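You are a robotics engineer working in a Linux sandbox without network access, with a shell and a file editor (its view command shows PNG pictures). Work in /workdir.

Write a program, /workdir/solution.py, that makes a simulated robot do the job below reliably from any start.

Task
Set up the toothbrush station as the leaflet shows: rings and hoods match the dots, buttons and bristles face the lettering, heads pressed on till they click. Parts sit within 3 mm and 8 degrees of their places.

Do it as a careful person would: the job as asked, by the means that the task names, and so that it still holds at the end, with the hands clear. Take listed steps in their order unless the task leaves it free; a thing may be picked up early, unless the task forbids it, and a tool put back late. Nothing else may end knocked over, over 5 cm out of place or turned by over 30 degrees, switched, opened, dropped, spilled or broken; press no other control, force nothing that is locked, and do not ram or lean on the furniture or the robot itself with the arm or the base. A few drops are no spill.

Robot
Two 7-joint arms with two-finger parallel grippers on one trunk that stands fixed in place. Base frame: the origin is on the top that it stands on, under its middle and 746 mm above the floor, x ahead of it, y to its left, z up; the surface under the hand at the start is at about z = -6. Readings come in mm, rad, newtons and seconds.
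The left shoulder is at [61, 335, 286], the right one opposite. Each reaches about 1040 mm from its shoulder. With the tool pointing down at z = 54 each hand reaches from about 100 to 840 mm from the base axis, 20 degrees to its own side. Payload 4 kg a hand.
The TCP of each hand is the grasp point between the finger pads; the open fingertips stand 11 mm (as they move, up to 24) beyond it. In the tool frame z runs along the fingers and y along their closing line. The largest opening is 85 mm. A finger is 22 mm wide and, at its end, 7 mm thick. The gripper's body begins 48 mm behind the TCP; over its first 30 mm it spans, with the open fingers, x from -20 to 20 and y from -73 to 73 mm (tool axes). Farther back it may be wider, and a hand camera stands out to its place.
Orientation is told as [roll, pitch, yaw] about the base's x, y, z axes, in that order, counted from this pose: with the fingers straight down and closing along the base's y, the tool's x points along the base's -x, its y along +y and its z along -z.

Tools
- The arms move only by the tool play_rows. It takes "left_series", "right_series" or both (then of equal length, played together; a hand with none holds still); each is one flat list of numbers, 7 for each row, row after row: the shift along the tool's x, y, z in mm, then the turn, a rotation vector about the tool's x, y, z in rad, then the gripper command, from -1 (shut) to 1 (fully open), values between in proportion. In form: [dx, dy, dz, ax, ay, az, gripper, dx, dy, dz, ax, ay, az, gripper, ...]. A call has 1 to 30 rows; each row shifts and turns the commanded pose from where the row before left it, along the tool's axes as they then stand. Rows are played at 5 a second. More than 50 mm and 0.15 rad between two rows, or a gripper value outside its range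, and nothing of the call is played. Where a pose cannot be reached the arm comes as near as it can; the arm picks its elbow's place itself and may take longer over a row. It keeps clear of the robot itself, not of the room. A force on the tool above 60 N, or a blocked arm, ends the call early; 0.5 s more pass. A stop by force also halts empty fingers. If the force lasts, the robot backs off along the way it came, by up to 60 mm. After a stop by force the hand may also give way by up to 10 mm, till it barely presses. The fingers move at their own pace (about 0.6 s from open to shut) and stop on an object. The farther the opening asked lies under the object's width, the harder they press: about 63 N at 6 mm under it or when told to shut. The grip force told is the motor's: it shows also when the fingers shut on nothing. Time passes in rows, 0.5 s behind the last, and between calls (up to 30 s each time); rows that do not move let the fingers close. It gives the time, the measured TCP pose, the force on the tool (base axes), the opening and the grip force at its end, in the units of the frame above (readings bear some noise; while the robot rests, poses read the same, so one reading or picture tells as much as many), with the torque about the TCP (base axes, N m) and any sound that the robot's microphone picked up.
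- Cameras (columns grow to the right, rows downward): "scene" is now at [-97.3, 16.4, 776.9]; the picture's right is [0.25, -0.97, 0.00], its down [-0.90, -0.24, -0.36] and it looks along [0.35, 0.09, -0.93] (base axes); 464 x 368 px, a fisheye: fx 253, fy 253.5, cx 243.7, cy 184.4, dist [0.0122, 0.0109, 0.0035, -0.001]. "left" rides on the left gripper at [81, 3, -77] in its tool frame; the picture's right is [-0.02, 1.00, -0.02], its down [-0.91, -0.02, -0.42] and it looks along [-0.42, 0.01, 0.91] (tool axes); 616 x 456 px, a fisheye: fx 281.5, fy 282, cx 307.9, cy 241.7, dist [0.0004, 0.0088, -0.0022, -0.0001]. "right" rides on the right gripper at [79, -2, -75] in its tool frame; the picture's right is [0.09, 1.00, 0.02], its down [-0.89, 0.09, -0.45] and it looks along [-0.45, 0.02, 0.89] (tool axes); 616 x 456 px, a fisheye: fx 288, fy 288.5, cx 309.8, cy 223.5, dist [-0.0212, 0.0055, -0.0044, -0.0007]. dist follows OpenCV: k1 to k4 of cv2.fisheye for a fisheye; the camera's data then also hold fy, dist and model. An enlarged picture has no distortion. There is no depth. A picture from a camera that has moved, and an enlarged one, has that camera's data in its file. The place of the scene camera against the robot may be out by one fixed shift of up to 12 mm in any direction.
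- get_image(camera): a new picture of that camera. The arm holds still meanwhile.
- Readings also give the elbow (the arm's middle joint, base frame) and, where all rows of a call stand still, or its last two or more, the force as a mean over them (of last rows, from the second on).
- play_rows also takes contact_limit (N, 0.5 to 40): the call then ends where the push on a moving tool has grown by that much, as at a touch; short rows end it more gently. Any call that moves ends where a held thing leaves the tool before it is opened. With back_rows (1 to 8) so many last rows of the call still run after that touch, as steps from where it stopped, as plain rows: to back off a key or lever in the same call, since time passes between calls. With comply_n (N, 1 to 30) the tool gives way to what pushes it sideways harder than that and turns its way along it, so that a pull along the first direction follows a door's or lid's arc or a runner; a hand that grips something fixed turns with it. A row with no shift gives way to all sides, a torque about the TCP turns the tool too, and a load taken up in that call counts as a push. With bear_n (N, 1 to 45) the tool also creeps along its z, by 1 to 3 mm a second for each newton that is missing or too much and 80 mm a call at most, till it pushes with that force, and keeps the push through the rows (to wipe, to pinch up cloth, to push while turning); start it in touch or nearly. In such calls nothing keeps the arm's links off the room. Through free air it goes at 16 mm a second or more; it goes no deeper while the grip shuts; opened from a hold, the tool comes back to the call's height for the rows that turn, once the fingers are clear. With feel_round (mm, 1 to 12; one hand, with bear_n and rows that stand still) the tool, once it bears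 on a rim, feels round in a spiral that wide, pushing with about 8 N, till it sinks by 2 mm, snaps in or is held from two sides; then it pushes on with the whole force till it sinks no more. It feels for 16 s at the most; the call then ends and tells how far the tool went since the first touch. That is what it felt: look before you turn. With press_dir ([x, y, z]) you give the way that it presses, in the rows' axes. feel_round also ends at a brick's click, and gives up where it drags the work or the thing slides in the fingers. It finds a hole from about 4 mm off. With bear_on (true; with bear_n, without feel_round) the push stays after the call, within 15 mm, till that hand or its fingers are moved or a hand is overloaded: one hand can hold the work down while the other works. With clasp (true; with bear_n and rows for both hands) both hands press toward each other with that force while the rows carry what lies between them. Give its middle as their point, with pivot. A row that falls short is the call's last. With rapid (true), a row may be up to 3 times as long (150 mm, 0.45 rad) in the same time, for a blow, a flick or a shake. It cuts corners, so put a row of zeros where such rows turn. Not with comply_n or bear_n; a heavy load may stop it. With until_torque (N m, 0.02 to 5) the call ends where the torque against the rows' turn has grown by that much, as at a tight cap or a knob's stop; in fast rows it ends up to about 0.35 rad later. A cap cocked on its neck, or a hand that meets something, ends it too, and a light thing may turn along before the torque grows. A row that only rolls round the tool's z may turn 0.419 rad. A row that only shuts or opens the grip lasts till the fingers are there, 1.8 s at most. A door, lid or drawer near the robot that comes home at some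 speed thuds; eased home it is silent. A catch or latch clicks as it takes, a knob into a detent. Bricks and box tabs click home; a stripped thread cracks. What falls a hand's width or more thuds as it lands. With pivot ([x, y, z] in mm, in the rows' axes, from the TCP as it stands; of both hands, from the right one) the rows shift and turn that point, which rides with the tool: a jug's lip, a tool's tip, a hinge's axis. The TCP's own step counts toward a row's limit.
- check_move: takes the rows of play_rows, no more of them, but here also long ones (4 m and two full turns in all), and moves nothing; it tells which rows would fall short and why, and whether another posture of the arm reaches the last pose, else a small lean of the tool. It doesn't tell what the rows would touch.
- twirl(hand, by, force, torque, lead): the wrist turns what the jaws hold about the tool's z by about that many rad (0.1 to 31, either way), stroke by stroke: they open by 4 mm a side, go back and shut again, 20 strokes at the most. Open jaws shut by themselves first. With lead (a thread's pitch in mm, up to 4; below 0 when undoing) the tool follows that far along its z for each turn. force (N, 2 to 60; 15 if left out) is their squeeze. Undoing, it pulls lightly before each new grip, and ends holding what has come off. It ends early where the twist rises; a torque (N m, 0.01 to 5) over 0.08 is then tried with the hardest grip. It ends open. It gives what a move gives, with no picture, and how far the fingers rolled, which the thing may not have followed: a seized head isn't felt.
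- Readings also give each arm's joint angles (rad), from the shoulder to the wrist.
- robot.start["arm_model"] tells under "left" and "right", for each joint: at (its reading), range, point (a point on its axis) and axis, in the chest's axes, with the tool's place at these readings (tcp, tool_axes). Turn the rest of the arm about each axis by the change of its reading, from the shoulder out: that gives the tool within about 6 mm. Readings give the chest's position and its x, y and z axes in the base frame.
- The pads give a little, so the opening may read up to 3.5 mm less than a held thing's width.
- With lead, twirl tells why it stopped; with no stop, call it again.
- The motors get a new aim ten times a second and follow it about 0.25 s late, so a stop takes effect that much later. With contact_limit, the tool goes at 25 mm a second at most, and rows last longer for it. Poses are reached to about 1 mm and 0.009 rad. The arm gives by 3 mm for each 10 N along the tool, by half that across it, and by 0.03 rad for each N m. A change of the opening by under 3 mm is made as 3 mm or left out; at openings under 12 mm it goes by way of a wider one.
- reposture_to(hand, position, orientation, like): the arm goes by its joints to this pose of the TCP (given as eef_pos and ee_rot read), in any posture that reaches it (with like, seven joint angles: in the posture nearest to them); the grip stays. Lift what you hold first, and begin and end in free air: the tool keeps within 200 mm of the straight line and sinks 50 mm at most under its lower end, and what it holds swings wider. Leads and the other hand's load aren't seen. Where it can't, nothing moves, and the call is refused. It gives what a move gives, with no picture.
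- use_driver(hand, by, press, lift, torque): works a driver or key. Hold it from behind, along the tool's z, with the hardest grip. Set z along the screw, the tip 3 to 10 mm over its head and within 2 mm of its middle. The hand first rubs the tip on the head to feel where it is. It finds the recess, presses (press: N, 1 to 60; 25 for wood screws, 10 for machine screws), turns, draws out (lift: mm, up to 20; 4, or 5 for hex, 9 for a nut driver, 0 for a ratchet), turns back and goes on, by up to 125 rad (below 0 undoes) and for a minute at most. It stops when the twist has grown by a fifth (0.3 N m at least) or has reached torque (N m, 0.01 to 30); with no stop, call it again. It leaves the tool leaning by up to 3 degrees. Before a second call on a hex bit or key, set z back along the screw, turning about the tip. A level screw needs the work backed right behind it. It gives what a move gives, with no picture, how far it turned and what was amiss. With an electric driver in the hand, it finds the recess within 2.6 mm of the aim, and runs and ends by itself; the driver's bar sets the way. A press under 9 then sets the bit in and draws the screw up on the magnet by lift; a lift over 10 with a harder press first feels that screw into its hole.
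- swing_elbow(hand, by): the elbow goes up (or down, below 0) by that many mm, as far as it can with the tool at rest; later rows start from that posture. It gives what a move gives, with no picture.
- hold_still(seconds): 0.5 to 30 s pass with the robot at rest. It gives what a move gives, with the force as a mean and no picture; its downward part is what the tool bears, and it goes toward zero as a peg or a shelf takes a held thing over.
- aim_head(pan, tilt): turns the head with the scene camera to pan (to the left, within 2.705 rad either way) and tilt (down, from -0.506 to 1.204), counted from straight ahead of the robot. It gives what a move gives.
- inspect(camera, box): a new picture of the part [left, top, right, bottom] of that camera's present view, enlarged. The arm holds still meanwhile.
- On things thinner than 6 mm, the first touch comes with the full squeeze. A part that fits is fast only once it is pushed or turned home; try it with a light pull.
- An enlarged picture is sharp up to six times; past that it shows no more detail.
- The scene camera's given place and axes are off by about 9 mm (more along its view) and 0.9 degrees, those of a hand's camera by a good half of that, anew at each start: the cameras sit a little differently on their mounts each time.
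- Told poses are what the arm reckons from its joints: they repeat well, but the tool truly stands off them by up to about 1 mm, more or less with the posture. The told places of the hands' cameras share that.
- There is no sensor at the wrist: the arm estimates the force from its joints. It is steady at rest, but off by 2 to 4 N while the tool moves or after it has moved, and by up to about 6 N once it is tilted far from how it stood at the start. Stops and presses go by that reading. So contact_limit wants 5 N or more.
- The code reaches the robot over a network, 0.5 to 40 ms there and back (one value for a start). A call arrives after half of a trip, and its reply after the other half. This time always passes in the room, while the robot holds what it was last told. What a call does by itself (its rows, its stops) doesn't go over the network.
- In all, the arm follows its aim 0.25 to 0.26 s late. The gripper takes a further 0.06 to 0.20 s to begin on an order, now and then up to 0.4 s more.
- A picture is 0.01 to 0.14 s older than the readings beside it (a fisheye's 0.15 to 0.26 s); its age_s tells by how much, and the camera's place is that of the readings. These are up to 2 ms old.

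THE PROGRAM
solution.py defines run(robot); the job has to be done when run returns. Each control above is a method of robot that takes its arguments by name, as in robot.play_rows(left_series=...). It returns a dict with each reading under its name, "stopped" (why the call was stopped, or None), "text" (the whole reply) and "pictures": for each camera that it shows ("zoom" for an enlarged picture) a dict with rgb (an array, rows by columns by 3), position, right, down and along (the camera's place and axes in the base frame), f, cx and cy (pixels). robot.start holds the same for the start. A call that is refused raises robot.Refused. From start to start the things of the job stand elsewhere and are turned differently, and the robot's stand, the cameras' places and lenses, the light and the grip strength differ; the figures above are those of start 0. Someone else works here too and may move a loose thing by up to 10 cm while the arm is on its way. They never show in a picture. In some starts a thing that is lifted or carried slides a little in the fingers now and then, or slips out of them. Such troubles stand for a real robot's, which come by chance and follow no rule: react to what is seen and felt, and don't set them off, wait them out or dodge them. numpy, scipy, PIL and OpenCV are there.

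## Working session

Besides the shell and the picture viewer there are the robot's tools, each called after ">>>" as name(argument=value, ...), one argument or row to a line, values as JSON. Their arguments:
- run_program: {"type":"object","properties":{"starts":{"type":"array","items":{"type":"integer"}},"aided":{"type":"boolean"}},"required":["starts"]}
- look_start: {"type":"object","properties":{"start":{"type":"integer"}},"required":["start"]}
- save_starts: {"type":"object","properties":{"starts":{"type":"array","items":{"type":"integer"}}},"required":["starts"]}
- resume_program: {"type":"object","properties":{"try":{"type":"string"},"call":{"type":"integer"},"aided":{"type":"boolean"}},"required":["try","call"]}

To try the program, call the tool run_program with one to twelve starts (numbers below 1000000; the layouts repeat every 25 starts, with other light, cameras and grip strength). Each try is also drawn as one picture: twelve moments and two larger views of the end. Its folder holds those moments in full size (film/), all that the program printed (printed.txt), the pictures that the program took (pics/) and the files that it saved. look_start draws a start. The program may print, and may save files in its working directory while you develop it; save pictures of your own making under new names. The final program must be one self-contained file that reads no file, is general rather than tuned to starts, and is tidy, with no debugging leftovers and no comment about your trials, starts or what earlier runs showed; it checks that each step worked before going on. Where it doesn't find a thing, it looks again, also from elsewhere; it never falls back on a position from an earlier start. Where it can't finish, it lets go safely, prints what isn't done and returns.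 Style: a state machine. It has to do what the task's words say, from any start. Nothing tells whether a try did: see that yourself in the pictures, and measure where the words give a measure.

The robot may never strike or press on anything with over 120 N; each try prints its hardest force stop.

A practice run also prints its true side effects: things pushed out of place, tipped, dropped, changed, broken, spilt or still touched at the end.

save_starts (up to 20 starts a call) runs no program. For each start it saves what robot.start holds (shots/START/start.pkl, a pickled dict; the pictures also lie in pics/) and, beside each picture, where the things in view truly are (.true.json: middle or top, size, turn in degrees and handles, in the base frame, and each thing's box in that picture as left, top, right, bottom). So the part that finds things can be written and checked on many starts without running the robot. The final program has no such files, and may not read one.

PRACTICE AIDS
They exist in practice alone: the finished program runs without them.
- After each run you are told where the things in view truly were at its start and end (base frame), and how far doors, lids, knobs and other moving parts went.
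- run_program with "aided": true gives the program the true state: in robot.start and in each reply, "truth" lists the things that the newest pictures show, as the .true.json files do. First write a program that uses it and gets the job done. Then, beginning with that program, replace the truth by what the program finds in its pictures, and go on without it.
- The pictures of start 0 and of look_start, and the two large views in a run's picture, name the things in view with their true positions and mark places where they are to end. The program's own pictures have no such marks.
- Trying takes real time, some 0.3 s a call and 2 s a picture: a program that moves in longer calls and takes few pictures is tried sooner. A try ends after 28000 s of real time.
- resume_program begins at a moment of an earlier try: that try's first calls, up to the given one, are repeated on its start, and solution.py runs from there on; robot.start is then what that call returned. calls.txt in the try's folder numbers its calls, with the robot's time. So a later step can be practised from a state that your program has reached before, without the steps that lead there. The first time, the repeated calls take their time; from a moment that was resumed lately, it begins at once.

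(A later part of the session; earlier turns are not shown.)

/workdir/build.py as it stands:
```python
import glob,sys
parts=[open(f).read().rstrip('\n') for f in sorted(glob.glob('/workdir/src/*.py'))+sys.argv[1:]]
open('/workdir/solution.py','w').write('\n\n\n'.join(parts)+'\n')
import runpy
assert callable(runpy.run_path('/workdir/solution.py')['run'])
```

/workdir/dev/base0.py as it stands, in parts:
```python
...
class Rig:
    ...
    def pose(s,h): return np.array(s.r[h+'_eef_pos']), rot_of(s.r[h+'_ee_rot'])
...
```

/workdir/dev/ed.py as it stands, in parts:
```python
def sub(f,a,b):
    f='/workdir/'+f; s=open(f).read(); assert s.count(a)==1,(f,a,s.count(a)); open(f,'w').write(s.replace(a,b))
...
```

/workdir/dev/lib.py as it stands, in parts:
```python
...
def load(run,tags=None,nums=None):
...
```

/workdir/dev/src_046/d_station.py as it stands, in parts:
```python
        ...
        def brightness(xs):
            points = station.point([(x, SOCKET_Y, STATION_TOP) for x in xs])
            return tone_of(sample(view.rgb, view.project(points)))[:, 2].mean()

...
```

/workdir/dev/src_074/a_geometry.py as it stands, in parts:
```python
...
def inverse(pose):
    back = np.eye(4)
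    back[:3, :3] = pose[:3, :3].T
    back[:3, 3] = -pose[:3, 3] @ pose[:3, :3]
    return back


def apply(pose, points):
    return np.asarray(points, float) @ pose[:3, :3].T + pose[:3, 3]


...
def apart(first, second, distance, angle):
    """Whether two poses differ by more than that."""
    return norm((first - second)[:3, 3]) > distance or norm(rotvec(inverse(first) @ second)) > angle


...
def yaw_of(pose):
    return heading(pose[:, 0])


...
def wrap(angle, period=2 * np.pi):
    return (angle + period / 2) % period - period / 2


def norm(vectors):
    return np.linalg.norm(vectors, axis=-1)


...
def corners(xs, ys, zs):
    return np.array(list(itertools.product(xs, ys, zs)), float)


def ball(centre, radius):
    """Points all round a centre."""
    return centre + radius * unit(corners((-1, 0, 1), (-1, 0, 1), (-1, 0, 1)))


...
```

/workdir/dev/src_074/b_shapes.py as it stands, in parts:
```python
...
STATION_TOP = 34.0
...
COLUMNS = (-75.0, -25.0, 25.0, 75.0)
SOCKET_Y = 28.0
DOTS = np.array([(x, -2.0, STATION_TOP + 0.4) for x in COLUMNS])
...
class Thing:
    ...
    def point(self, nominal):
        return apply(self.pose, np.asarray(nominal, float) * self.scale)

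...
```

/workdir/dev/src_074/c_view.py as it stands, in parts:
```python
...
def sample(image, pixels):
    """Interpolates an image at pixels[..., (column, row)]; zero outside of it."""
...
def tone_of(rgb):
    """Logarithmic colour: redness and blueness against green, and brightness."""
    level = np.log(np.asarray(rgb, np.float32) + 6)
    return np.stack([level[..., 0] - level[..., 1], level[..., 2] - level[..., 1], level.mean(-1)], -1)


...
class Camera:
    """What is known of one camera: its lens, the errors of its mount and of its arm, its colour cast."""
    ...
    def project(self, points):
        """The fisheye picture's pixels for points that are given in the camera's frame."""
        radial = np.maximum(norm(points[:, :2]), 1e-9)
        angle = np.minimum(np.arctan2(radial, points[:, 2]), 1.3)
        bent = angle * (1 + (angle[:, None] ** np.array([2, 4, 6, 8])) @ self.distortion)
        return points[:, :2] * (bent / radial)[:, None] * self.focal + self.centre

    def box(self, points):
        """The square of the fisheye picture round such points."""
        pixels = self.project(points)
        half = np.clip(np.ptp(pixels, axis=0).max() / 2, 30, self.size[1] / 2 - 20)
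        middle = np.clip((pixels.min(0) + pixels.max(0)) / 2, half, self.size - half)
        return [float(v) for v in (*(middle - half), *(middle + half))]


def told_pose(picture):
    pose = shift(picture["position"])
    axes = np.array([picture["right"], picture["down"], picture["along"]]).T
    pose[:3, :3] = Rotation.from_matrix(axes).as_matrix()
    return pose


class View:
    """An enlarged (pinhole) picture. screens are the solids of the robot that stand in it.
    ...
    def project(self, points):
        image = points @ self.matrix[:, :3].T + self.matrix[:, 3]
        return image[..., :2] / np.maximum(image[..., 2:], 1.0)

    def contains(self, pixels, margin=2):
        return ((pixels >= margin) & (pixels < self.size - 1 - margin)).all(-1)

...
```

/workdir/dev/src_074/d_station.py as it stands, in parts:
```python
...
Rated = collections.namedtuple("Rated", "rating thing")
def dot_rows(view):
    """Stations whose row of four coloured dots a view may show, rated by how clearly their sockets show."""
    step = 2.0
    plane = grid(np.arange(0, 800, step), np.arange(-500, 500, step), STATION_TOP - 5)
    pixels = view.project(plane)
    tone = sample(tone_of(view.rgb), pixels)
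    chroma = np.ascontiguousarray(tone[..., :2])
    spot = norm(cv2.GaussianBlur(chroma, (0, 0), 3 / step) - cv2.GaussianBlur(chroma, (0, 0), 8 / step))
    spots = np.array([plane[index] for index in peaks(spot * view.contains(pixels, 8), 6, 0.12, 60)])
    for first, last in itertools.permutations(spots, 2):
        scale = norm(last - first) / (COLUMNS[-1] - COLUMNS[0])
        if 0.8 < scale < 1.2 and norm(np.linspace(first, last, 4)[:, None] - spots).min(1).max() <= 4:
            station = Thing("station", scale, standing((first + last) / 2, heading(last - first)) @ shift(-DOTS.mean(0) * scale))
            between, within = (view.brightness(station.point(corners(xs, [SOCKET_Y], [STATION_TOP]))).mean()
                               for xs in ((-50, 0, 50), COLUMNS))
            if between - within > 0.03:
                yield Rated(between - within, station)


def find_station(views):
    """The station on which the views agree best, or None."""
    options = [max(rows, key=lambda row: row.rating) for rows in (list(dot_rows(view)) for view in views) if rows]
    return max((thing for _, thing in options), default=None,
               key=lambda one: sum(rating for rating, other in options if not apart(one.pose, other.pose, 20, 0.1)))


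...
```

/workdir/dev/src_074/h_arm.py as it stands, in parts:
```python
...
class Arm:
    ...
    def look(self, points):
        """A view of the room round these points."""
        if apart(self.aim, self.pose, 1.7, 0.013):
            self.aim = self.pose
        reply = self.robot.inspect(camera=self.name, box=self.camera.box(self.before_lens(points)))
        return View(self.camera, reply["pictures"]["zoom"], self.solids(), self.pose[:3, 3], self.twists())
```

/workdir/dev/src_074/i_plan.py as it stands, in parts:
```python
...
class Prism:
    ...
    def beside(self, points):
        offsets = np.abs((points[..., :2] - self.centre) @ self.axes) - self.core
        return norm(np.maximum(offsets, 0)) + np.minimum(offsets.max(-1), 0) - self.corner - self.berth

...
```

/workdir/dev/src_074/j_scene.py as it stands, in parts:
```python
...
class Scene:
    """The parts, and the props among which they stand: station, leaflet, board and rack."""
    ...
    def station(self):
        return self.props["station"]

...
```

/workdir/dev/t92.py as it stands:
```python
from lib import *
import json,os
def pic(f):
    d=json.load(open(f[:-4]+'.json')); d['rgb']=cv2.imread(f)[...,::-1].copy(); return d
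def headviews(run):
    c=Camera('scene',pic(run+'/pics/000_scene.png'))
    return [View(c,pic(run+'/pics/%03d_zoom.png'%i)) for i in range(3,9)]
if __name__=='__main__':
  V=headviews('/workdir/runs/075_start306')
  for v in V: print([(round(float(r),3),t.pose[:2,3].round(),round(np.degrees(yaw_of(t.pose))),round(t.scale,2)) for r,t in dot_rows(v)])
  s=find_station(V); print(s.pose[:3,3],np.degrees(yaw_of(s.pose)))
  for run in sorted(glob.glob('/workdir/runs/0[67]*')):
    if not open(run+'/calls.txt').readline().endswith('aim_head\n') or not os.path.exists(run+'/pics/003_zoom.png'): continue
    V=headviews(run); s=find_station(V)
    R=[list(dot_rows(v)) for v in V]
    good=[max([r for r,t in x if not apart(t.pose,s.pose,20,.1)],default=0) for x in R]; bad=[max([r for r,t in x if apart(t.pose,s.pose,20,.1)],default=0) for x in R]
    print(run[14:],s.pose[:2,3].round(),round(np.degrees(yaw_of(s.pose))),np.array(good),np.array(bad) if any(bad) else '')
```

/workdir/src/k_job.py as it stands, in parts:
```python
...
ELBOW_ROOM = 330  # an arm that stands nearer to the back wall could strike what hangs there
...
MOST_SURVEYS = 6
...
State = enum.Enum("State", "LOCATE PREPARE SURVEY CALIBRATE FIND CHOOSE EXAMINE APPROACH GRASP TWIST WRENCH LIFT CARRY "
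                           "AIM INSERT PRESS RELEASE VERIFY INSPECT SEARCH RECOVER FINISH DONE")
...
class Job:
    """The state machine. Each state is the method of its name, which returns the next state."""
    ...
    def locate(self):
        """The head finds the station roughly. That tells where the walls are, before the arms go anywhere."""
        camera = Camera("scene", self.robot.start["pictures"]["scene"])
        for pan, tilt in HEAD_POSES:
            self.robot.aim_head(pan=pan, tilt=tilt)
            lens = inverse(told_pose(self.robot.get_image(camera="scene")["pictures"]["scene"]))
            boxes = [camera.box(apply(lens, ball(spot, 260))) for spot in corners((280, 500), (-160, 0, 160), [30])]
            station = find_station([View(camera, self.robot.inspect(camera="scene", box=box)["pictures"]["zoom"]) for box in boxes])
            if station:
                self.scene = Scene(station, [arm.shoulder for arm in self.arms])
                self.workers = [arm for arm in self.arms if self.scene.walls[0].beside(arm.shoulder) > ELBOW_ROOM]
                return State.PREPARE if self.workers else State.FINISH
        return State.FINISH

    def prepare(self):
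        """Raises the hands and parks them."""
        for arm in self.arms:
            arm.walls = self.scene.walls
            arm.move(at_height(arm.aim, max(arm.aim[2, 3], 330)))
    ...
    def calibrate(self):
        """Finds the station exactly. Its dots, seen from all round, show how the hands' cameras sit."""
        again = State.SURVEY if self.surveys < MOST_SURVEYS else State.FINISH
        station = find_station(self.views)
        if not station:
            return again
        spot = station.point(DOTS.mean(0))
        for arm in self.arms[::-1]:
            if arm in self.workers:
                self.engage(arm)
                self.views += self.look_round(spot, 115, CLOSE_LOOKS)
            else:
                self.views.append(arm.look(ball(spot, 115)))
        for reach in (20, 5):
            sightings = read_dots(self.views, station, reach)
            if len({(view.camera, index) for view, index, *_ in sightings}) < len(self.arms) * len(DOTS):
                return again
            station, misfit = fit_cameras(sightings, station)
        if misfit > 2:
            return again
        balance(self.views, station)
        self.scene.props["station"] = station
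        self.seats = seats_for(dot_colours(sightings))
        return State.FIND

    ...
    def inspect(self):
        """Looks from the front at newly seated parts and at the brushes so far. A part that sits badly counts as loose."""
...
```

```bash
cd /workdir/dev && python - <<'EOF'
from ed import *
sub('src/d_station.py','''            between, within = (view.brightness(station.point(corners(xs, [SOCKET_Y], [STATION_TOP]))).mean()
                               for xs in ((-50, 0, 50), COLUMNS))
            if between - within > 0.03:
                yield Rated(between - within, station)
''','''            probes = station.point(corners(np.linspace(COLUMNS[0], COLUMNS[-1], 7), [SOCKET_Y], [STATION_TOP]))
            light = view.brightness(probes)
            within, between = light[::2], light[1::2]
            contrast = (between - np.maximum(within[:-1], within[1:])).min()
            if contrast > 0.03 and view.contains(view.project(probes)).all():
                yield Rated(contrast, station)
''')
EOF
grep -n "def corners" -A4 ../src/*.py | cut -d- -f3-
cat > t93.py <<'EOF'
from t92 import *
worst=[]
for run in sorted(glob.glob('/workdir/runs/0[67]*')):
    if not open(run+'/calls.txt').readline().endswith('aim_head\n') or not os.path.exists(run+'/pics/003_zoom.png'): continue
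    V=headviews(run); s=find_station(V)
    if s is None: print(run,'NONE'); continue
    R=[list(dot_rows(v)) for v in V]
    good=[max([r for r,t in x if not apart(t.pose,s.pose,20,.1)],default=0) for x in R]; bad=[max([r for r,t in x if apart(t.pose,s.pose,20,.1)],default=0) for x in R]
    out='%s %d %d %.2f'%(run[-3:],round(np.degrees(yaw_of(s.pose))),np.count_nonzero(good),min(g for g in good if g))+(' BAD %.2f'%max(bad) if any(bad) else '')
    if os.path.exists(run+'/log.txt') and run[14:17] in('066','067','070','071','072'):
        H=load(run[14:],nums=range(0,125),tags=['SURVEY'])
        R=[list(dot_rows(v)) for v in H]
        good=[max([r for r,t in x if not apart(t.pose,s.pose,45,.15)],default=0) for x in R]; bad=[max([r for r,t in x if apart(t.pose,s.pose,45,.15)],default=0) for x in R]
        out+=' | hand %d/%d %.1f bad %.2f'%(np.count_nonzero(good),len(H),sum(good),sum(bad))
    print(out,end='; ',flush=True)
EOF
time python t93.py
```

```text
../src/a_geometry.py:103:def corners(xs, ys, zs):
    return np.array(list(itertools.product(xs, ys, zs)), float)


def ball(centre, radius):
106 -100 4 0.67; 107 -89 4 0.61; 108 -85 5 0.57; 109 -87 6 0.61; 110 -91 5 0.67; 114 -82 4 0.63 BAD 0.65; 115 -79 4 0.82 | hand 9/49 7.7 bad 0.00; 116 -96 4 0.64 | hand 10/49 7.6 bad 0.00; 117 -101 6 0.66 | hand 9/44 6.6 bad 0.00; 118 -84 4 0.76 | hand 11/46 10.8 bad 0.00; 119 -85 4 0.69 | hand 10/47 9.3 bad 0.00; 122 -83 2 0.64 | hand 7/49 4.5 bad 0.00; 111 -84 6 0.63 | hand 6/47 5.4 bad 0.00; 120 -85 6 0.57 | hand 5/48 4.4 bad 0.00; 121 -105 5 0.59 | hand 9/47 7.0 bad 0.00; 124 -109 4 0.59 | hand 10/45 7.8 bad 0.00; 143 -84 4 0.64 | hand 6/47 5.3 bad 0.00; 144 -84 4 0.69 BAD 0.26 | hand 10/49 9.7 bad 0.00; 200 -93 5 0.57; 203 -98 4 0.60; 206 -100 4 0.69; 209 -88 6 0.65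; 212 -96 4 0.61; 215 -78 4 0.84; 215 -78 4 0.84; 201 -98 4 0.66 | hand 8/50 7.5 bad 0.00; 204 -79 4 0.68 | hand 8/50 5.9 bad 0.00; 207 -88 2 0.60 | hand 7/50 5.3 bad 0.00; 210 -90 5 0.59 | hand 9/44 6.1 bad 0.00; 213 -109 4 0.62 | hand 6/47 4.8 bad 0.00; 215 -78 4 0.84 | hand 11/48 9.7 bad 0.00; 202 -102 4 0.64 | hand 7/51 5.2 bad 0.00; 205 -87 5 0.62 BAD 0.52 | hand 7/51 4.6 bad 0.00; 208 -85 5 0.59 | hand 9/46 7.1 bad 0.00; 211 -83 6 0.64 | hand 7/49 4.8 bad 0.00; 214 -83 4 0.71 BAD 0.57 | hand 8/51 6.5 bad 0.00; 215 -78 4 0.84 | hand 11/48 9.6 bad 0.00; 215 -78 4 0.84 | hand 11/48 9.5 bad 0.00; 216 -97 4 0.66 | hand 10/47 8.0 bad 0.00; 217 -99 6 0.61 | hand 10/42 7.5 bad 0.00; 218 -85 4 0.75 | hand 9/50 8.3 bad 0.00; 219 -84 4 0.64 | hand 8/47 6.0 bad 0.00; 220 -86 6 0.62 | hand 7/45 6.2 bad 0.00; 221 -103 5 0.59; 222 -85 2 0.60; 223 -178 6 0.81; 224 -110 6 0.65; 300 -93 6 0.61; 301 -99 4 0.71; 302 -101 4 0.64; 303 -99 4 0.67; 304 -79 5 0.67; 305 -87 5 0.62; 306 -99 4 0.61; 307 -88 4 0.68; 
real	1m10.044s
user	1m9.693s
sys	0m2.114s
```

```bash
cd /workdir/dev && cat > t94.py <<'EOF'
from t92 import *
ims=[]
for run in ('063_start114','067_start144','071_start205','071_start214'):
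    V=headviews('/workdir/runs/'+run); s=find_station(V)
    for v in V:
        for r,t in dot_rows(v):
            if apart(t.pose,s.pose,20,.1):
                print(run,round(r,2),t.pose[:2,3],np.degrees(yaw_of(t.pose)).round(),t.scale)
                im=cv2.resize(v.rgb,None,fx=1,fy=1)
                for u in v.project(t.point(DOTS)): cv2.circle(im,tuple(u.astype(int).tolist()),7,(255,0,255),1)
                ims.append(cv2.resize(im,(300,300)))
cv2.imwrite('/workdir/pics/a.png',np.hstack(ims[:4])[...,::-1])
EOF
python t94.py
```

```text
063_start114 0.65 [313.13 350.93] -66.0 1.1642832797715321
067_start144 0.26 [274.08 246.64] -73.0 1.0881176406988355
067_start144 0.05 [273.11 247.67] -72.0 1.1048177325795518
071_start205 0.52 [254.05 367.27] -83.0 1.0352884729495555
071_start214 0.57 [324.11 359.91] -67.0 1.1467441834263745
```

View /workdir/pics/a.png

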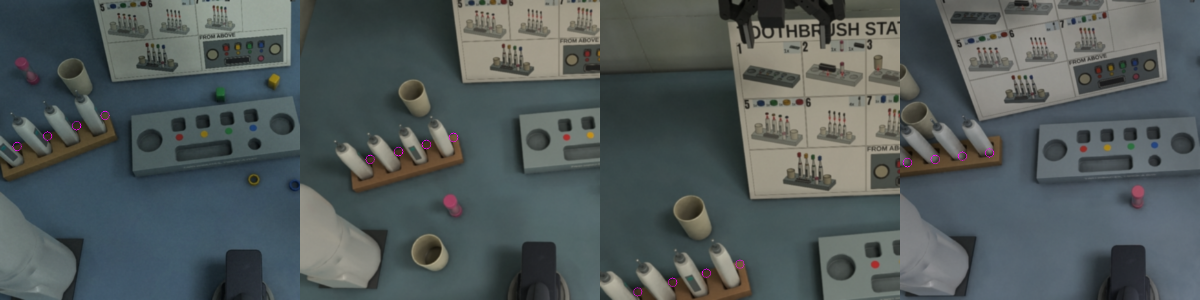

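```bash
cd /workdir/dev && python - <<'EOF'
from ed import *
sub('src/d_station.py','''            if contrast > 0.03 and view.contains(view.project(probes)).all():
''','''            tints = tone_of(sample(view.rgb, view.project(station.point(DOTS))))[:, :2]
            variety = min(norm(one - other) for one, other in itertools.combinations(tints, 2))
            if contrast > 0.1 and variety > 0.3 and view.contains(view.project(probes)).all():
''')
sub('src/d_station.py','''whose row of four coloured dots a view may show''','''whose row of four differently coloured dots a view may show''')
EOF
cat > t94.py <<'EOF'
from t92 import *
out=[]
for run in sorted(glob.glob('/workdir/runs/0[67]*')):
    if not open(run+'/calls.txt').readline().endswith('aim_head\n') or not os.path.exists(run+'/pics/003_zoom.png'): continue
    V=headviews(run); s=find_station(V); n=0
    for v in V:
        for r,t in dot_rows(v):
            tints = tone_of(sample(v.rgb, v.project(t.point(DOTS))))[:, :2]
            out.append(min(norm(one - other) for one, other in itertools.combinations(tints, 2))); n+=1
            if apart(t.pose,s.pose,20,.1): print('BAD',run)
    print(n,end=' ')
print(np.sort(out)[:10],len(out))
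EOF
python t94.py; cat ../src/h_arm.py | sed -n 1,223p
```

```text
4 4 5 6 5 4 4 4 6 4 4 2 6 6 5 4 4 4 5 4 4 6 4 4 4 4 4 2 5 4 4 4 5 5 6 4 4 4 4 6 4 4 6 5 2 6 6 6 4 4 4 5 5 4 4 [1.07 1.07 1.07 1.07 1.07 1.08 1.08 1.08 1.09 1.09] 246
# ---------------------------------------------------------------- an arm

ROW_TIME = 0.2
TRAVEL_Z = 330.0
GIVE = 0.33  # mm for each newton along the tool
TOLD_ZERO = np.diag([-1.0, 1.0, -1.0])


class Halted(Exception):
    """A move ended before its goal."""


class Arm:
    """One arm with its hand camera. aim is the commanded pose of the tool, pose the measured one."""

    def __init__(self, robot, name):
        self.robot = robot
        self.name = name
        model = robot.start["arm_model"][name]
        axes, points = np.array(model["axis"]), np.array(model["point"])
        self.shoulder = np.array(robot.start["chest position"]) + (*points[0, :2], points[1, 2])
        self.side = np.sign(self.shoulder[1])
        links = np.diff([points[1], points[3], points[5], model["tcp"]], axis=0)
        self.links = norm(links)
        self.senses = np.sign([axes[0, 2], 1, 1, 1, axes[4] @ links[1], 1, axes[6] @ links[2]])
        self.asked = FULL_OPENING
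        self.clicks = 0
        self.failed = []  # the poses at which grips went wrong
        self.walls = []
        picture = robot.start["pictures"][name]
        self.camera = Camera(name, picture)
        self.read(robot.start)
        self.aim = self.pose
        self.mount = inverse(self.pose) @ told_pose(picture)

    def read(self, reply):
        self.pose = shift(reply[f"{self.name}_eef_pos"] + self.camera.bias)
        self.pose[:3, :3] = Rotation.from_euler("xyz", reply[f"{self.name}_ee_rot"]).as_matrix() @ TOLD_ZERO
        self.force = np.array(reply.get(f"{self.name}_mean force", reply[f"{self.name}_ft_force"]))
        self.opening = reply[f"{self.name}_opening"]
        self.squeeze = reply[f"{self.name}_gripper_force"]
        self.joints = np.array(reply[f"{self.name}_joint angles"]) * self.senses
        self.text = reply["text"]
        self.clicks += any(sound in self.text.partition("heard:")[2] for sound in ("snap", "click"))

    def wrist(self, pose):
        """Where the wrist is at a pose of the tool, seen from the shoulder."""
        return pose[:3, 3] - pose[:3, 2] * self.links[2] - self.shoulder

    def posture(self, pose, strict=True):
        """The joint angles that reach a pose with the elbow straight up; if strict, None near a limit or a wall."""
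        wrist = self.wrist(pose)
        upper, fore, _ = self.links
        span, pan = np.clip(norm(wrist), upper - fore + 1, upper + fore - 1), heading(wrist)
        lift = np.arccos(unit(wrist)[2]) - np.arccos((upper ** 2 + span ** 2 - fore ** 2) / (2 * upper * span))
        bend = np.arccos((span ** 2 - upper ** 2 - fore ** 2) / (2 * upper * fore))
        rest = inverse(turn(Z * pan) @ turn(Y * (lift + bend))) @ pose @ turn(Z * np.pi)
        twist, nod, roll = heading(rest[:, 2]), lean_of(rest), np.arctan2(rest[2, 1], -rest[2, 0])
        elbow = self.shoulder[:2] + upper * np.sin(lift) * unit(wrist[:2])
        at_mast = self.side * wrist[1] < -275 and abs(pan) > 1.42 or norm(elbow - (-100, 0)) < 90
        widest = min(max(pan, -QUARTER), QUARTER)  # where the elbow stands out most on its way round
        outmost = self.shoulder[:2] + upper * np.sin(lift) * np.array([np.cos(widest), np.sin(widest)])
        within = (norm(wrist[:2]) > 90 and not at_mast and abs(pan) < 2.6 and 0.35 < bend < 2.49 and abs(twist) < 2.2
                  and 0.15 < nod < 1.95 and abs(roll) < 2.95 and all(wall.beside(outmost) > 50 for wall in self.walls))
        return np.array([pan, lift, 0.0, bend, twist, nod, roll]) if within or not strict else None

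    def reached(self, posture):
        """The tool's pose at these joint angles."""
        pan, lift, swivel, bend, twist, nod, roll = posture
        upper, fore, tool = (Z * length for length in self.links)
        return (standing(self.shoulder, pan) @ turn(Y * lift) @ standing(upper, swivel) @ turn(Y * bend)
                @ standing(fore, twist) @ turn(Y * nod) @ standing(tool, roll + np.pi))

    def twists(self):
        """How the tool, as it stands, shifts and turns for each rad of each joint."""
        here, step = self.reached(self.joints), 1e-4
        nudged = [self.reached(self.joints + nudge) for nudge in step * np.eye(7)]
        return np.array([(*(pose - here)[:3, 3], *rotvec(pose @ inverse(here))) for pose in nudged]) / step

    def overhead(self, pose):
        """The pose at travel height above this one, leaning less if the wrist needs that; None out of reach."""
        pose = at_height(pose, TRAVEL_Z)
        for share in (0, 0.15, 0.3):
            option = pose @ turn(np.cross(pose[2, :3], Z) * share)
            if self.posture(option) is not None:
                return option
        return None

    def arc(self, goal, least=0):
        """Poses at travel height, from above the tool to above a goal, that keep every joint in its range."""
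        start, goal = (at_height(pose, TRAVEL_Z) if self.overhead(pose) is None else self.overhead(pose)
                       for pose in (self.aim, goal))
        first, last = self.posture(start, strict=False), self.posture(goal, strict=False)
        change = last - first
        way = abs(change[0]) * max(norm(self.wrist(pose)[:2]) for pose in (start, goal))
        angle = max(abs(change[6] - change[0]), abs(change[4]))
        count = max(least, way / 40, norm((goal - start)[:3, 3]) / 35, angle / 0.12)
        return [at_height(self.reached(posture), TRAVEL_Z) for posture in np.linspace(first, last, int(count) + 2)]

    def rows(self, poses, speed, turn_speed):
        """Rows that lead from the commanded pose through poses in straight lines."""
        rows, last = [], self.aim
        for pose in poses:
            way, twist = pose[:3, 3] - last[:3, 3], rotvec(inverse(last) @ pose)
            count = int(max(norm(way) / speed, norm(twist) / turn_speed) / ROW_TIME + 0.999)
            for index in range(count):
                axes = (last @ turn(twist * index / count))[:3, :3]
                rows.append([*(way @ axes / count), *(twist / count)])
            last = pose
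        return rows

    def series(self, rows):
        command = np.clip(2 * self.asked / FULL_OPENING - 1, -1, 1)
        return {f"{self.name}_series": [float(value) for row in rows for value in (*row, command)]}

    def play(self, rows, goal, **options):
        """Plays rows that end at goal. Returns whether the tool got there."""
        for first in range(0, len(rows), 30):
            reply = self.robot.play_rows(**self.series(rows[first:first + 30]), **options)
            self.read(reply)
            if reply["stopped"] or "out of reach" in self.text:
                self.aim = self.pose
                return False
        arrived = norm((goal - self.pose)[:3, 3]) < 30 + norm(self.force)
        self.aim = goal if arrived else self.pose
        return arrived

    def move(self, *poses, speed=240.0, turn_speed=0.73, settle=0):
        if not self.play(self.rows(poses, speed, turn_speed) + [np.zeros(6)] * settle, poses[-1]):
            raise Halted(self.text)

    def back_off(self):
        """Takes the hand away from the mast or the arm's own column, and brings the elbow up again."""
        away = min(((self.aim[:3, 3] - post) * (1, 1, 0) for post in (self.shoulder, X * -40)), key=norm)
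        goal = shift(20 * (unit(away) + Z)) @ self.aim
        self.play(self.rows([goal], 150, 0.3), goal)
        self.raise_elbow()

    def raise_elbow(self):
        with contextlib.suppress(self.robot.Refused):
            self.read(self.robot.swing_elbow(hand=self.name, by=200))

    def feel(self, pose):
        """Goes straight down toward a pose. Returns whether it was stopped on the way, as by a touch."""
        if self.play(self.rows([pose], 25, 0.3), pose, contact_limit=8):
            return False
        self.aim = at_height(pose, self.pose[2, 3])
        return True

    def bear(self, force):
        """Goes down till the tool presses with about that force."""
        for _ in range(3):
            if self.force[2] < force - 6:
                self.move(shift(Z * -GIVE * (force - self.force[2])) @ self.aim, speed=15)

    def ease(self):
        """Takes the pressure off the tool."""
        self.move(at_height(self.aim, self.pose[2, 3]), speed=30)

    def grip(self, opening):
        self.asked = opening
        self.play([np.zeros(6)], self.aim)

    def swing(self, pose, posture=None, splits=3):
        """Goes to a pose by the joints, which brings the elbow up. A way that is refused is halved."""
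        posture = self.posture(pose, strict=False) if posture is None else posture
        angles = Rotation.from_matrix(pose[:3, :3] @ TOLD_ZERO).as_euler("xyz")
        try:
            reply = self.robot.reposture_to(hand=self.name, position=(pose[:3, 3] - self.camera.bias).tolist(),
                                            orientation=angles.tolist(), like=(posture * self.senses).tolist())
        except self.robot.Refused:
            if not splits:
                raise
            halfway = (self.joints + posture) / 2
            self.swing(at_height(self.reached(halfway), (self.aim + pose)[2, 3] / 2), halfway, splits - 1)
            self.swing(pose, posture, splits - 1)
        else:
            self.read(reply)
            self.aim = self.pose if reply["stopped"] else pose
            if reply["stopped"]:
                raise Halted(self.text)

    def manages(self, poses):
        """Whether rows would get the tool through these poses."""
        rows = self.rows(poses[::-(len(poses) // 30 + 1)][::-1], 1e4, 20)
        return not rows or "fall short" not in self.robot.check_move(**self.series(rows))["text"]

    def follow(self, poses, loaded=False):
        """Goes along a way. Where the upper arm stands upright, rows let the elbow wander: an empty hand swings then."""
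        postures = np.array([self.posture(pose, strict=False) for pose in (self.aim, *poses)])
        wanders = (np.abs(self.joints - postures[0]).max() > 0.4
                   or (postures[:, 1].min() < 0.15 and np.ptp(postures[:, 0]) > 0.1))
        if not self.manages(poses) if loaded else wanders:
            height = max(TRAVEL_Z, *(pose[2, 3] for pose in poses))
            self.move(at_height(poses[0], height))
            with contextlib.suppress(self.robot.Refused):
                self.swing(at_height(poses[-1], height))
            poses = [*(at_height(pose, height) for pose in self.arc(poses[-1])), poses[-1]]
        self.move(*poses, settle=2)

    def viewpoint(self, target, distance, azimuth, tilt):
        """The tool's pose at which the camera looks straight at a target from that far."""
        pose = hand_pose((0, 0, 0), azimuth, tilt)
        lens = pose @ self.mount
        return shift(target - lens[:3, 2] * distance - lens[:3, 3]) @ pose

    def before_lens(self, points):
        return apply(inverse(self.pose @ self.mount @ self.camera.correction), points)

    def faces(self, point):
        """Whether a point lies well within the camera's field."""
        right, down, _ = unit(self.before_lens(point))
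        return abs(right) < 0.64 and abs(down) < 0.5

    def solids(self):
        return [solid.moved(self.pose) for solid in (PALM, *finger_solids(round(self.opening)))]

    def look(self, points):
        """A view of the room round these points."""
        if apart(self.aim, self.pose, 1.7, 0.013):
            self.aim = self.pose
        reply = self.robot.inspect(camera=self.name, box=self.camera.box(self.before_lens(points)))
        return View(self.camera, reply["pictures"]["zoom"], self.solids(), self.pose[:3, 3], self.twists())
```

```bash
cd /workdir/dev && python - <<'EOF'
from ed import *
sub('src/d_station.py','variety > 0.3','variety > 0.4')
sub('src/k_job.py','''            if station:
                self.scene = Scene(station, [arm.shoulder for arm in self.arms])
                self.workers = [arm for arm in self.arms if self.scene.walls[0].beside(arm.shoulder) > ELBOW_ROOM]
                return State.PREPARE if self.workers else State.FINISH
        return State.FINISH
''','''            if station:
                return self.settle_in(station)
        return State.FINISH

    def settle_in(self, station):
        """Lays the scene out round a station and picks the arms that have room to work there."""
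        self.scene = Scene(station, [arm.shoulder for arm in self.arms])
        self.workers = [arm for arm in self.arms if self.scene.walls[0].beside(arm.shoulder) > ELBOW_ROOM]
        return State.PREPARE if self.workers and self.surveys < MOST_SURVEYS else State.FINISH
''')
sub('src/k_job.py','''        if not station:
            return again
        spot =''','''        if not station:
            return again
        if apart(station.pose, self.scene.station.pose, 120, 0.3):
            return self.settle_in(station)
        spot =''')
EOF
cd ..; grep -n -E "brightness\(|sample\(|\.share\(" src/*.py | cut -c1-190; grep -n "def shade" -A16 src/*.py | cut -d- -f3-;  grep -n "def banding" -A22 src/*.py | cut -d- -f3-
```

```text
src/c_view.py:12:def sample(image, pixels):
src/c_view.py:129:        return sample(self.layer(paint), pixels) / 255
src/c_view.py:131:    def brightness(self, points):
src/c_view.py:132:        return tone_of(sample(self.rgb, self.project(points)))[..., 2]
src/c_view.py:142:        return self.share("clear", self.project(points)) > 0.5
src/d_station.py:13:    tone = sample(tone_of(view.rgb), pixels)
src/d_station.py:22:            light = view.brightness(probes)
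src/d_station.py:25:            tints = tone_of(sample(view.rgb, view.project(station.point(DOTS))))[:, :2]
src/d_station.py:46:    rgb = sample(view.rgb, pixels)
src/d_station.py:105:        tones = [tone_of(sample(view.rgb, view.project(top)))[view.shows(top)] for view in views if view.camera is camera]
src/e_fit.py:67:    tone = tone_of(np.mean([sample(view.rgb, lines + side * along) for side in (-1, 0, 1)], 0) + 6)
src/e_fit.py:159:            paints += list(view.share(thing.paint, inside)[edge.painted])
src/f_find.py:73:        inside, outside = view.share(thing.paint, np.stack([pixels - across, beyond]))
src/f_find.py:74:        seen = view.share("clear", beyond)
src/f_find.py:167:    panel, *beside = view.brightness(points)
src/f_find.py:178:        return points, ramp(view.brightness(hood.point(grid(range(-6, 7), range(-7, 8), 0))).std(), 0.11, 0.25)
src/f_find.py:179:    mouth, rim = view.brightness(points)
src/f_find.py:192:        band, *beside = tone_of(sample(view.rgb, pixels)) @ (-1, 1, 0)
src/j_scene.py:92:        tints = np.array([(tone_of(sample(view.rgb, view.project(plane))) - view.camera.white)[..., :2] for view in views])
src/j_scene.py:101:        scores = np.array([cv2.blur(sample(votes, (apply(turned, plane)[..., :2] - area[0]) / step),
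src/f_find.py:197:def shade(thing, views, blockers=()):
    """The evidence that a handle's panel or a hood's mouth is dark wherever it should show."""
    curve, facing = thing.shape.marks[0]
    evidence = 0.0
    for view in views:
        sight = unit(apply(inverse(thing.pose), view.eye) - curve.mean(0))
        points, darkness = panel_darkness(thing, view, sight) if thing.kind == "handle" else mouth_darkness(thing, view)
        seen = view.shows(points).all(0)
        for solid in blockers if sight @ facing > 0.05 else ():
            seen &= ~solid.hides(points, view.eye).any(0)
        if thing.kind == "handle" or seen.mean() > 0.9:
            evidence += ramp(sight @ facing, 0.05, 0.35) * ((darkness - 0.35) * seen).mean()
    return evidence


def rolls(head):
    """Turns of a lying head about its own axis, also with the brush kept as high as it rests."""
src/f_find.py:183:def banding(head, views, blockers=()):
    """The evidence that the blue band shows across a head's bristles, and not across its back."""
    evidence = 0.0
    for view, (xs, ys, facing, sense) in itertools.product(views, HEAD_FACES):
        points = head.point([corners(xs, ys, [z]) for z in (66.3, 59.5, 73.2)])
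        pixels = view.project(points)
        seen = view.contains(pixels).all(0) * max(unit(view.eye - points[0, 0]) @ head.pose[:3, :3] @ facing, 0)
        for solid in (*view.screens, *blockers) if seen.any() else ():
            seen *= ~solid.hides(points, view.eye).any(0)
        band, *beside = tone_of(sample(view.rgb, pixels)) @ (-1, 1, 0)
        evidence += ((sense * ramp(band - np.max(beside, 0), 0.1, 0.4) - 0.3 * (sense > 0)) * seen).mean()
    return evidence


def shade(thing, views, blockers=()):
    """The evidence that a handle's panel or a hood's mouth is dark wherever it should show."""
    curve, facing = thing.shape.marks[0]
    evidence = 0.0
    for view in views:
        sight = unit(apply(inverse(thing.pose), view.eye) - curve.mean(0))
        points, darkness = panel_darkness(thing, view, sight) if thing.kind == "handle" else mouth_darkness(thing, view)
        seen = view.shows(points).all(0)
        for solid in blockers if sight @ facing > 0.05 else ():
```

```bash
cd /workdir/dev && python - <<'EOF'
from ed import *
between('src/k_job.py','    def locate(self):','    def settle_in(','''    def locate(self):
        """The head, or else a hand, finds the station roughly. That tells where the walls are, before the arms go anywhere."""
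        camera = Camera("scene", self.robot.start["pictures"]["scene"])
        spots = corners((280, 500), (-160, 0, 160), [30])
        for pan, tilt in HEAD_POSES:
            self.robot.aim_head(pan=pan, tilt=tilt)
            lens = inverse(told_pose(self.robot.get_image(camera="scene")["pictures"]["scene"]))
            boxes = [camera.box(apply(lens, ball(spot, 260))) for spot in spots]
            station = find_station([View(camera, self.robot.inspect(camera="scene", box=box)["pictures"]["zoom"]) for box in boxes])
            if station:
                return self.settle_in(station)
        station = find_station([arm.look(ball(spot, 180)) for arm in self.arms for spot in spots])
        return self.settle_in(station) if station else State.FINISH

''')
EOF
cat > /tmp/x.py <<'EOF'
def run(robot):
    global HEAD_POSES
    j=Job(robot); H=HEAD_POSES; HEAD_POSES=()
    r=j.locate(); a=j.scene and j.scene.station.pose
    HEAD_POSES=H; j.locate(); b=j.scene.station.pose
    print(r.name, a is not None and ((a-b)[:2,3].round(), round(np.degrees(wrap(yaw_of(a)-yaw_of(b))))), round(np.degrees(yaw_of(b))))
EOF
cd ..; python build.py /tmp/x.py
```

```text
(no output)
```

>>> run_program(
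  starts=[306,222],
  aided=true,
)

```text
start 306: the program ran to its end; ended at 2 s after 20 calls; force stops 0; side effects: none; picture: runs/076_start306/film.png
truly, at the start (base frame, mm): toothbrush handle middle [221.0, 325.0, 82.0], turned -79.0 degrees; red hood middle [126.0, -112.0, 14.0], turned 24.0 degrees; toothbrush handle middle [202.0, 275.0, 82.0], turned -103.0 degrees; yellow ring middle [370.0, -305.0, 4.0], turned 172.0 degrees; yellow hood middle [124.0, -232.0, 14.0], turned 63.0 degrees; toothbrush handle middle [182.0, 226.0, 82.0], turned -119.0 degrees; green hood middle [236.0, -517.0, 14.0], turned -2.0 degrees; toothbrush handle middle [163.0, 176.0, 82.0], turned 12.0 degrees; blue ring middle [151.0, -278.0, 14.0], turned 43.0 degrees; blue hood middle [326.0, -388.0, 14.0], turned 70.0 degrees; rinsing beaker middle [387.0, 133.0, 37.0], turned -67.0 degrees; rinsing beaker middle [482.0, 333.0, 37.0], turned -174.0 degrees; floss tray middle [386.0, -81.0, 16.0], turned 95.0 degrees; sand timer middle [393.0, 218.0, 34.0], turned -68.0 degrees; brush head middle [265.0, -328.0, 47.0], turned -80.0 degrees; brush head middle [275.0, -371.0, 47.0], turned -99.0 degrees
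truly, at the end (base frame, mm): toothbrush handle middle [221.0, 325.0, 82.0], turned -79.0 degrees; red hood middle [126.0, -112.0, 14.0], turned 24.0 degrees; toothbrush handle middle [202.0, 275.0, 82.0], turned -103.0 degrees; yellow ring middle [370.0, -305.0, 4.0], turned 172.0 degrees; yellow hood middle [124.0, -232.0, 14.0], turned 63.0 degrees; toothbrush handle middle [182.0, 226.0, 82.0], turned -119.0 degrees; green hood middle [236.0, -517.0, 14.0], turned -2.0 degrees; toothbrush handle middle [163.0, 176.0, 82.0], turned 12.0 degrees; blue ring middle [151.0, -278.0, 14.0], turned 43.0 degrees; blue hood middle [326.0, -388.0, 14.0], turned 70.0 degrees; rinsing beaker middle [387.0, 133.0, 37.0], turned -67.0 degrees; rinsing beaker middle [482.0, 333.0, 37.0], turned -174.0 degrees; floss tray middle [386.0, -81.0, 16.0], turned 95.0 degrees; sand timer middle [393.0, 218.0, 34.0], turned -68.0 degrees; brush head middle [265.0, -328.0, 47.0], turned -80.0 degrees; brush head middle [275.0, -371.0, 47.0], turned -99.0 degrees
PREPARE (array([ -9., -23.]), 0) -99

start 222: the program ran to its end; ended at 2 s after 20 calls; force stops 0; side effects: none; picture: runs/076_start222/film.png
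truly, at the start (base frame, mm): toothbrush handle middle [180.0, 648.0, 82.0], turned -137.0 degrees; red ring middle [166.0, -74.0, 8.0], turned -158.0 degrees; red hood middle [132.0, 65.0, 8.0], turned 84.0 degrees; toothbrush handle middle [217.0, 605.0, 82.0], turned 28.0 degrees; yellow ring middle [383.0, -240.0, -2.0], turned -168.0 degrees; yellow hood middle [430.0, -216.0, 8.0], turned 161.0 degrees; toothbrush handle middle [255.0, 561.0, 82.0], turned -108.0 degrees; green ring middle [604.0, -94.0, -2.0], turned 65.0 degrees; green hood middle [116.0, 221.0, 8.0], turned 135.0 degrees; toothbrush handle middle [292.0, 517.0, 82.0], turned 103.0 degrees; blue ring middle [420.0, 48.0, -2.0], turned -49.0 degrees; blue hood middle [380.0, 96.0, 8.0], turned -31.0 degrees; rinsing beaker middle [13.0, 648.0, 34.0], turned 137.0 degrees; rinsing beaker middle [-1.0, 523.0, 34.0], turned -128.0 degrees; floss tray middle [399.0, -69.0, 11.0], turned -104.0 degrees; sand timer middle [114.0, 268.0, 30.0], turned 173.0 degrees
truly, at the end (base frame, mm): toothbrush handle middle [180.0, 648.0, 82.0], turned -137.0 degrees; red ring middle [166.0, -74.0, 8.0], turned -158.0 degrees; red hood middle [132.0, 65.0, 8.0], turned 84.0 degrees; toothbrush handle middle [217.0, 605.0, 82.0], turned 28.0 degrees; yellow ring middle [383.0, -240.0, -2.0], turned -168.0 degrees; yellow hood middle [430.0, -216.0, 8.0], turned 161.0 degrees; toothbrush handle middle [255.0, 561.0, 82.0], turned -108.0 degrees; green ring middle [604.0, -94.0, -2.0], turned 65.0 degrees; green hood middle [116.0, 221.0, 8.0], turned 135.0 degrees; toothbrush handle middle [292.0, 517.0, 82.0], turned 103.0 degrees; blue ring middle [420.0, 48.0, -2.0], turned -49.0 degrees; blue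 hood middle [380.0, 96.0, 8.0], turned -31.0 degrees; rinsing beaker middle [13.0, 648.0, 34.0], turned 137.0 degrees; rinsing beaker middle [-1.0, 523.0, 34.0], turned -128.0 degrees; floss tray middle [399.0, -69.0, 11.0], turned -104.0 degrees; sand timer middle [114.0, 268.0, 30.0], turned 173.0 degrees
PREPARE (array([11., -9.]), 1) -85
```

```bash
cd /workdir && python build.py dev/hook.py; rm -f log.txt; rm -rf dev/src_077; cp -r src dev/src_077; df -h . | tail -1
```

```text
/dev/vda        252G   40G   43G  49% /
```

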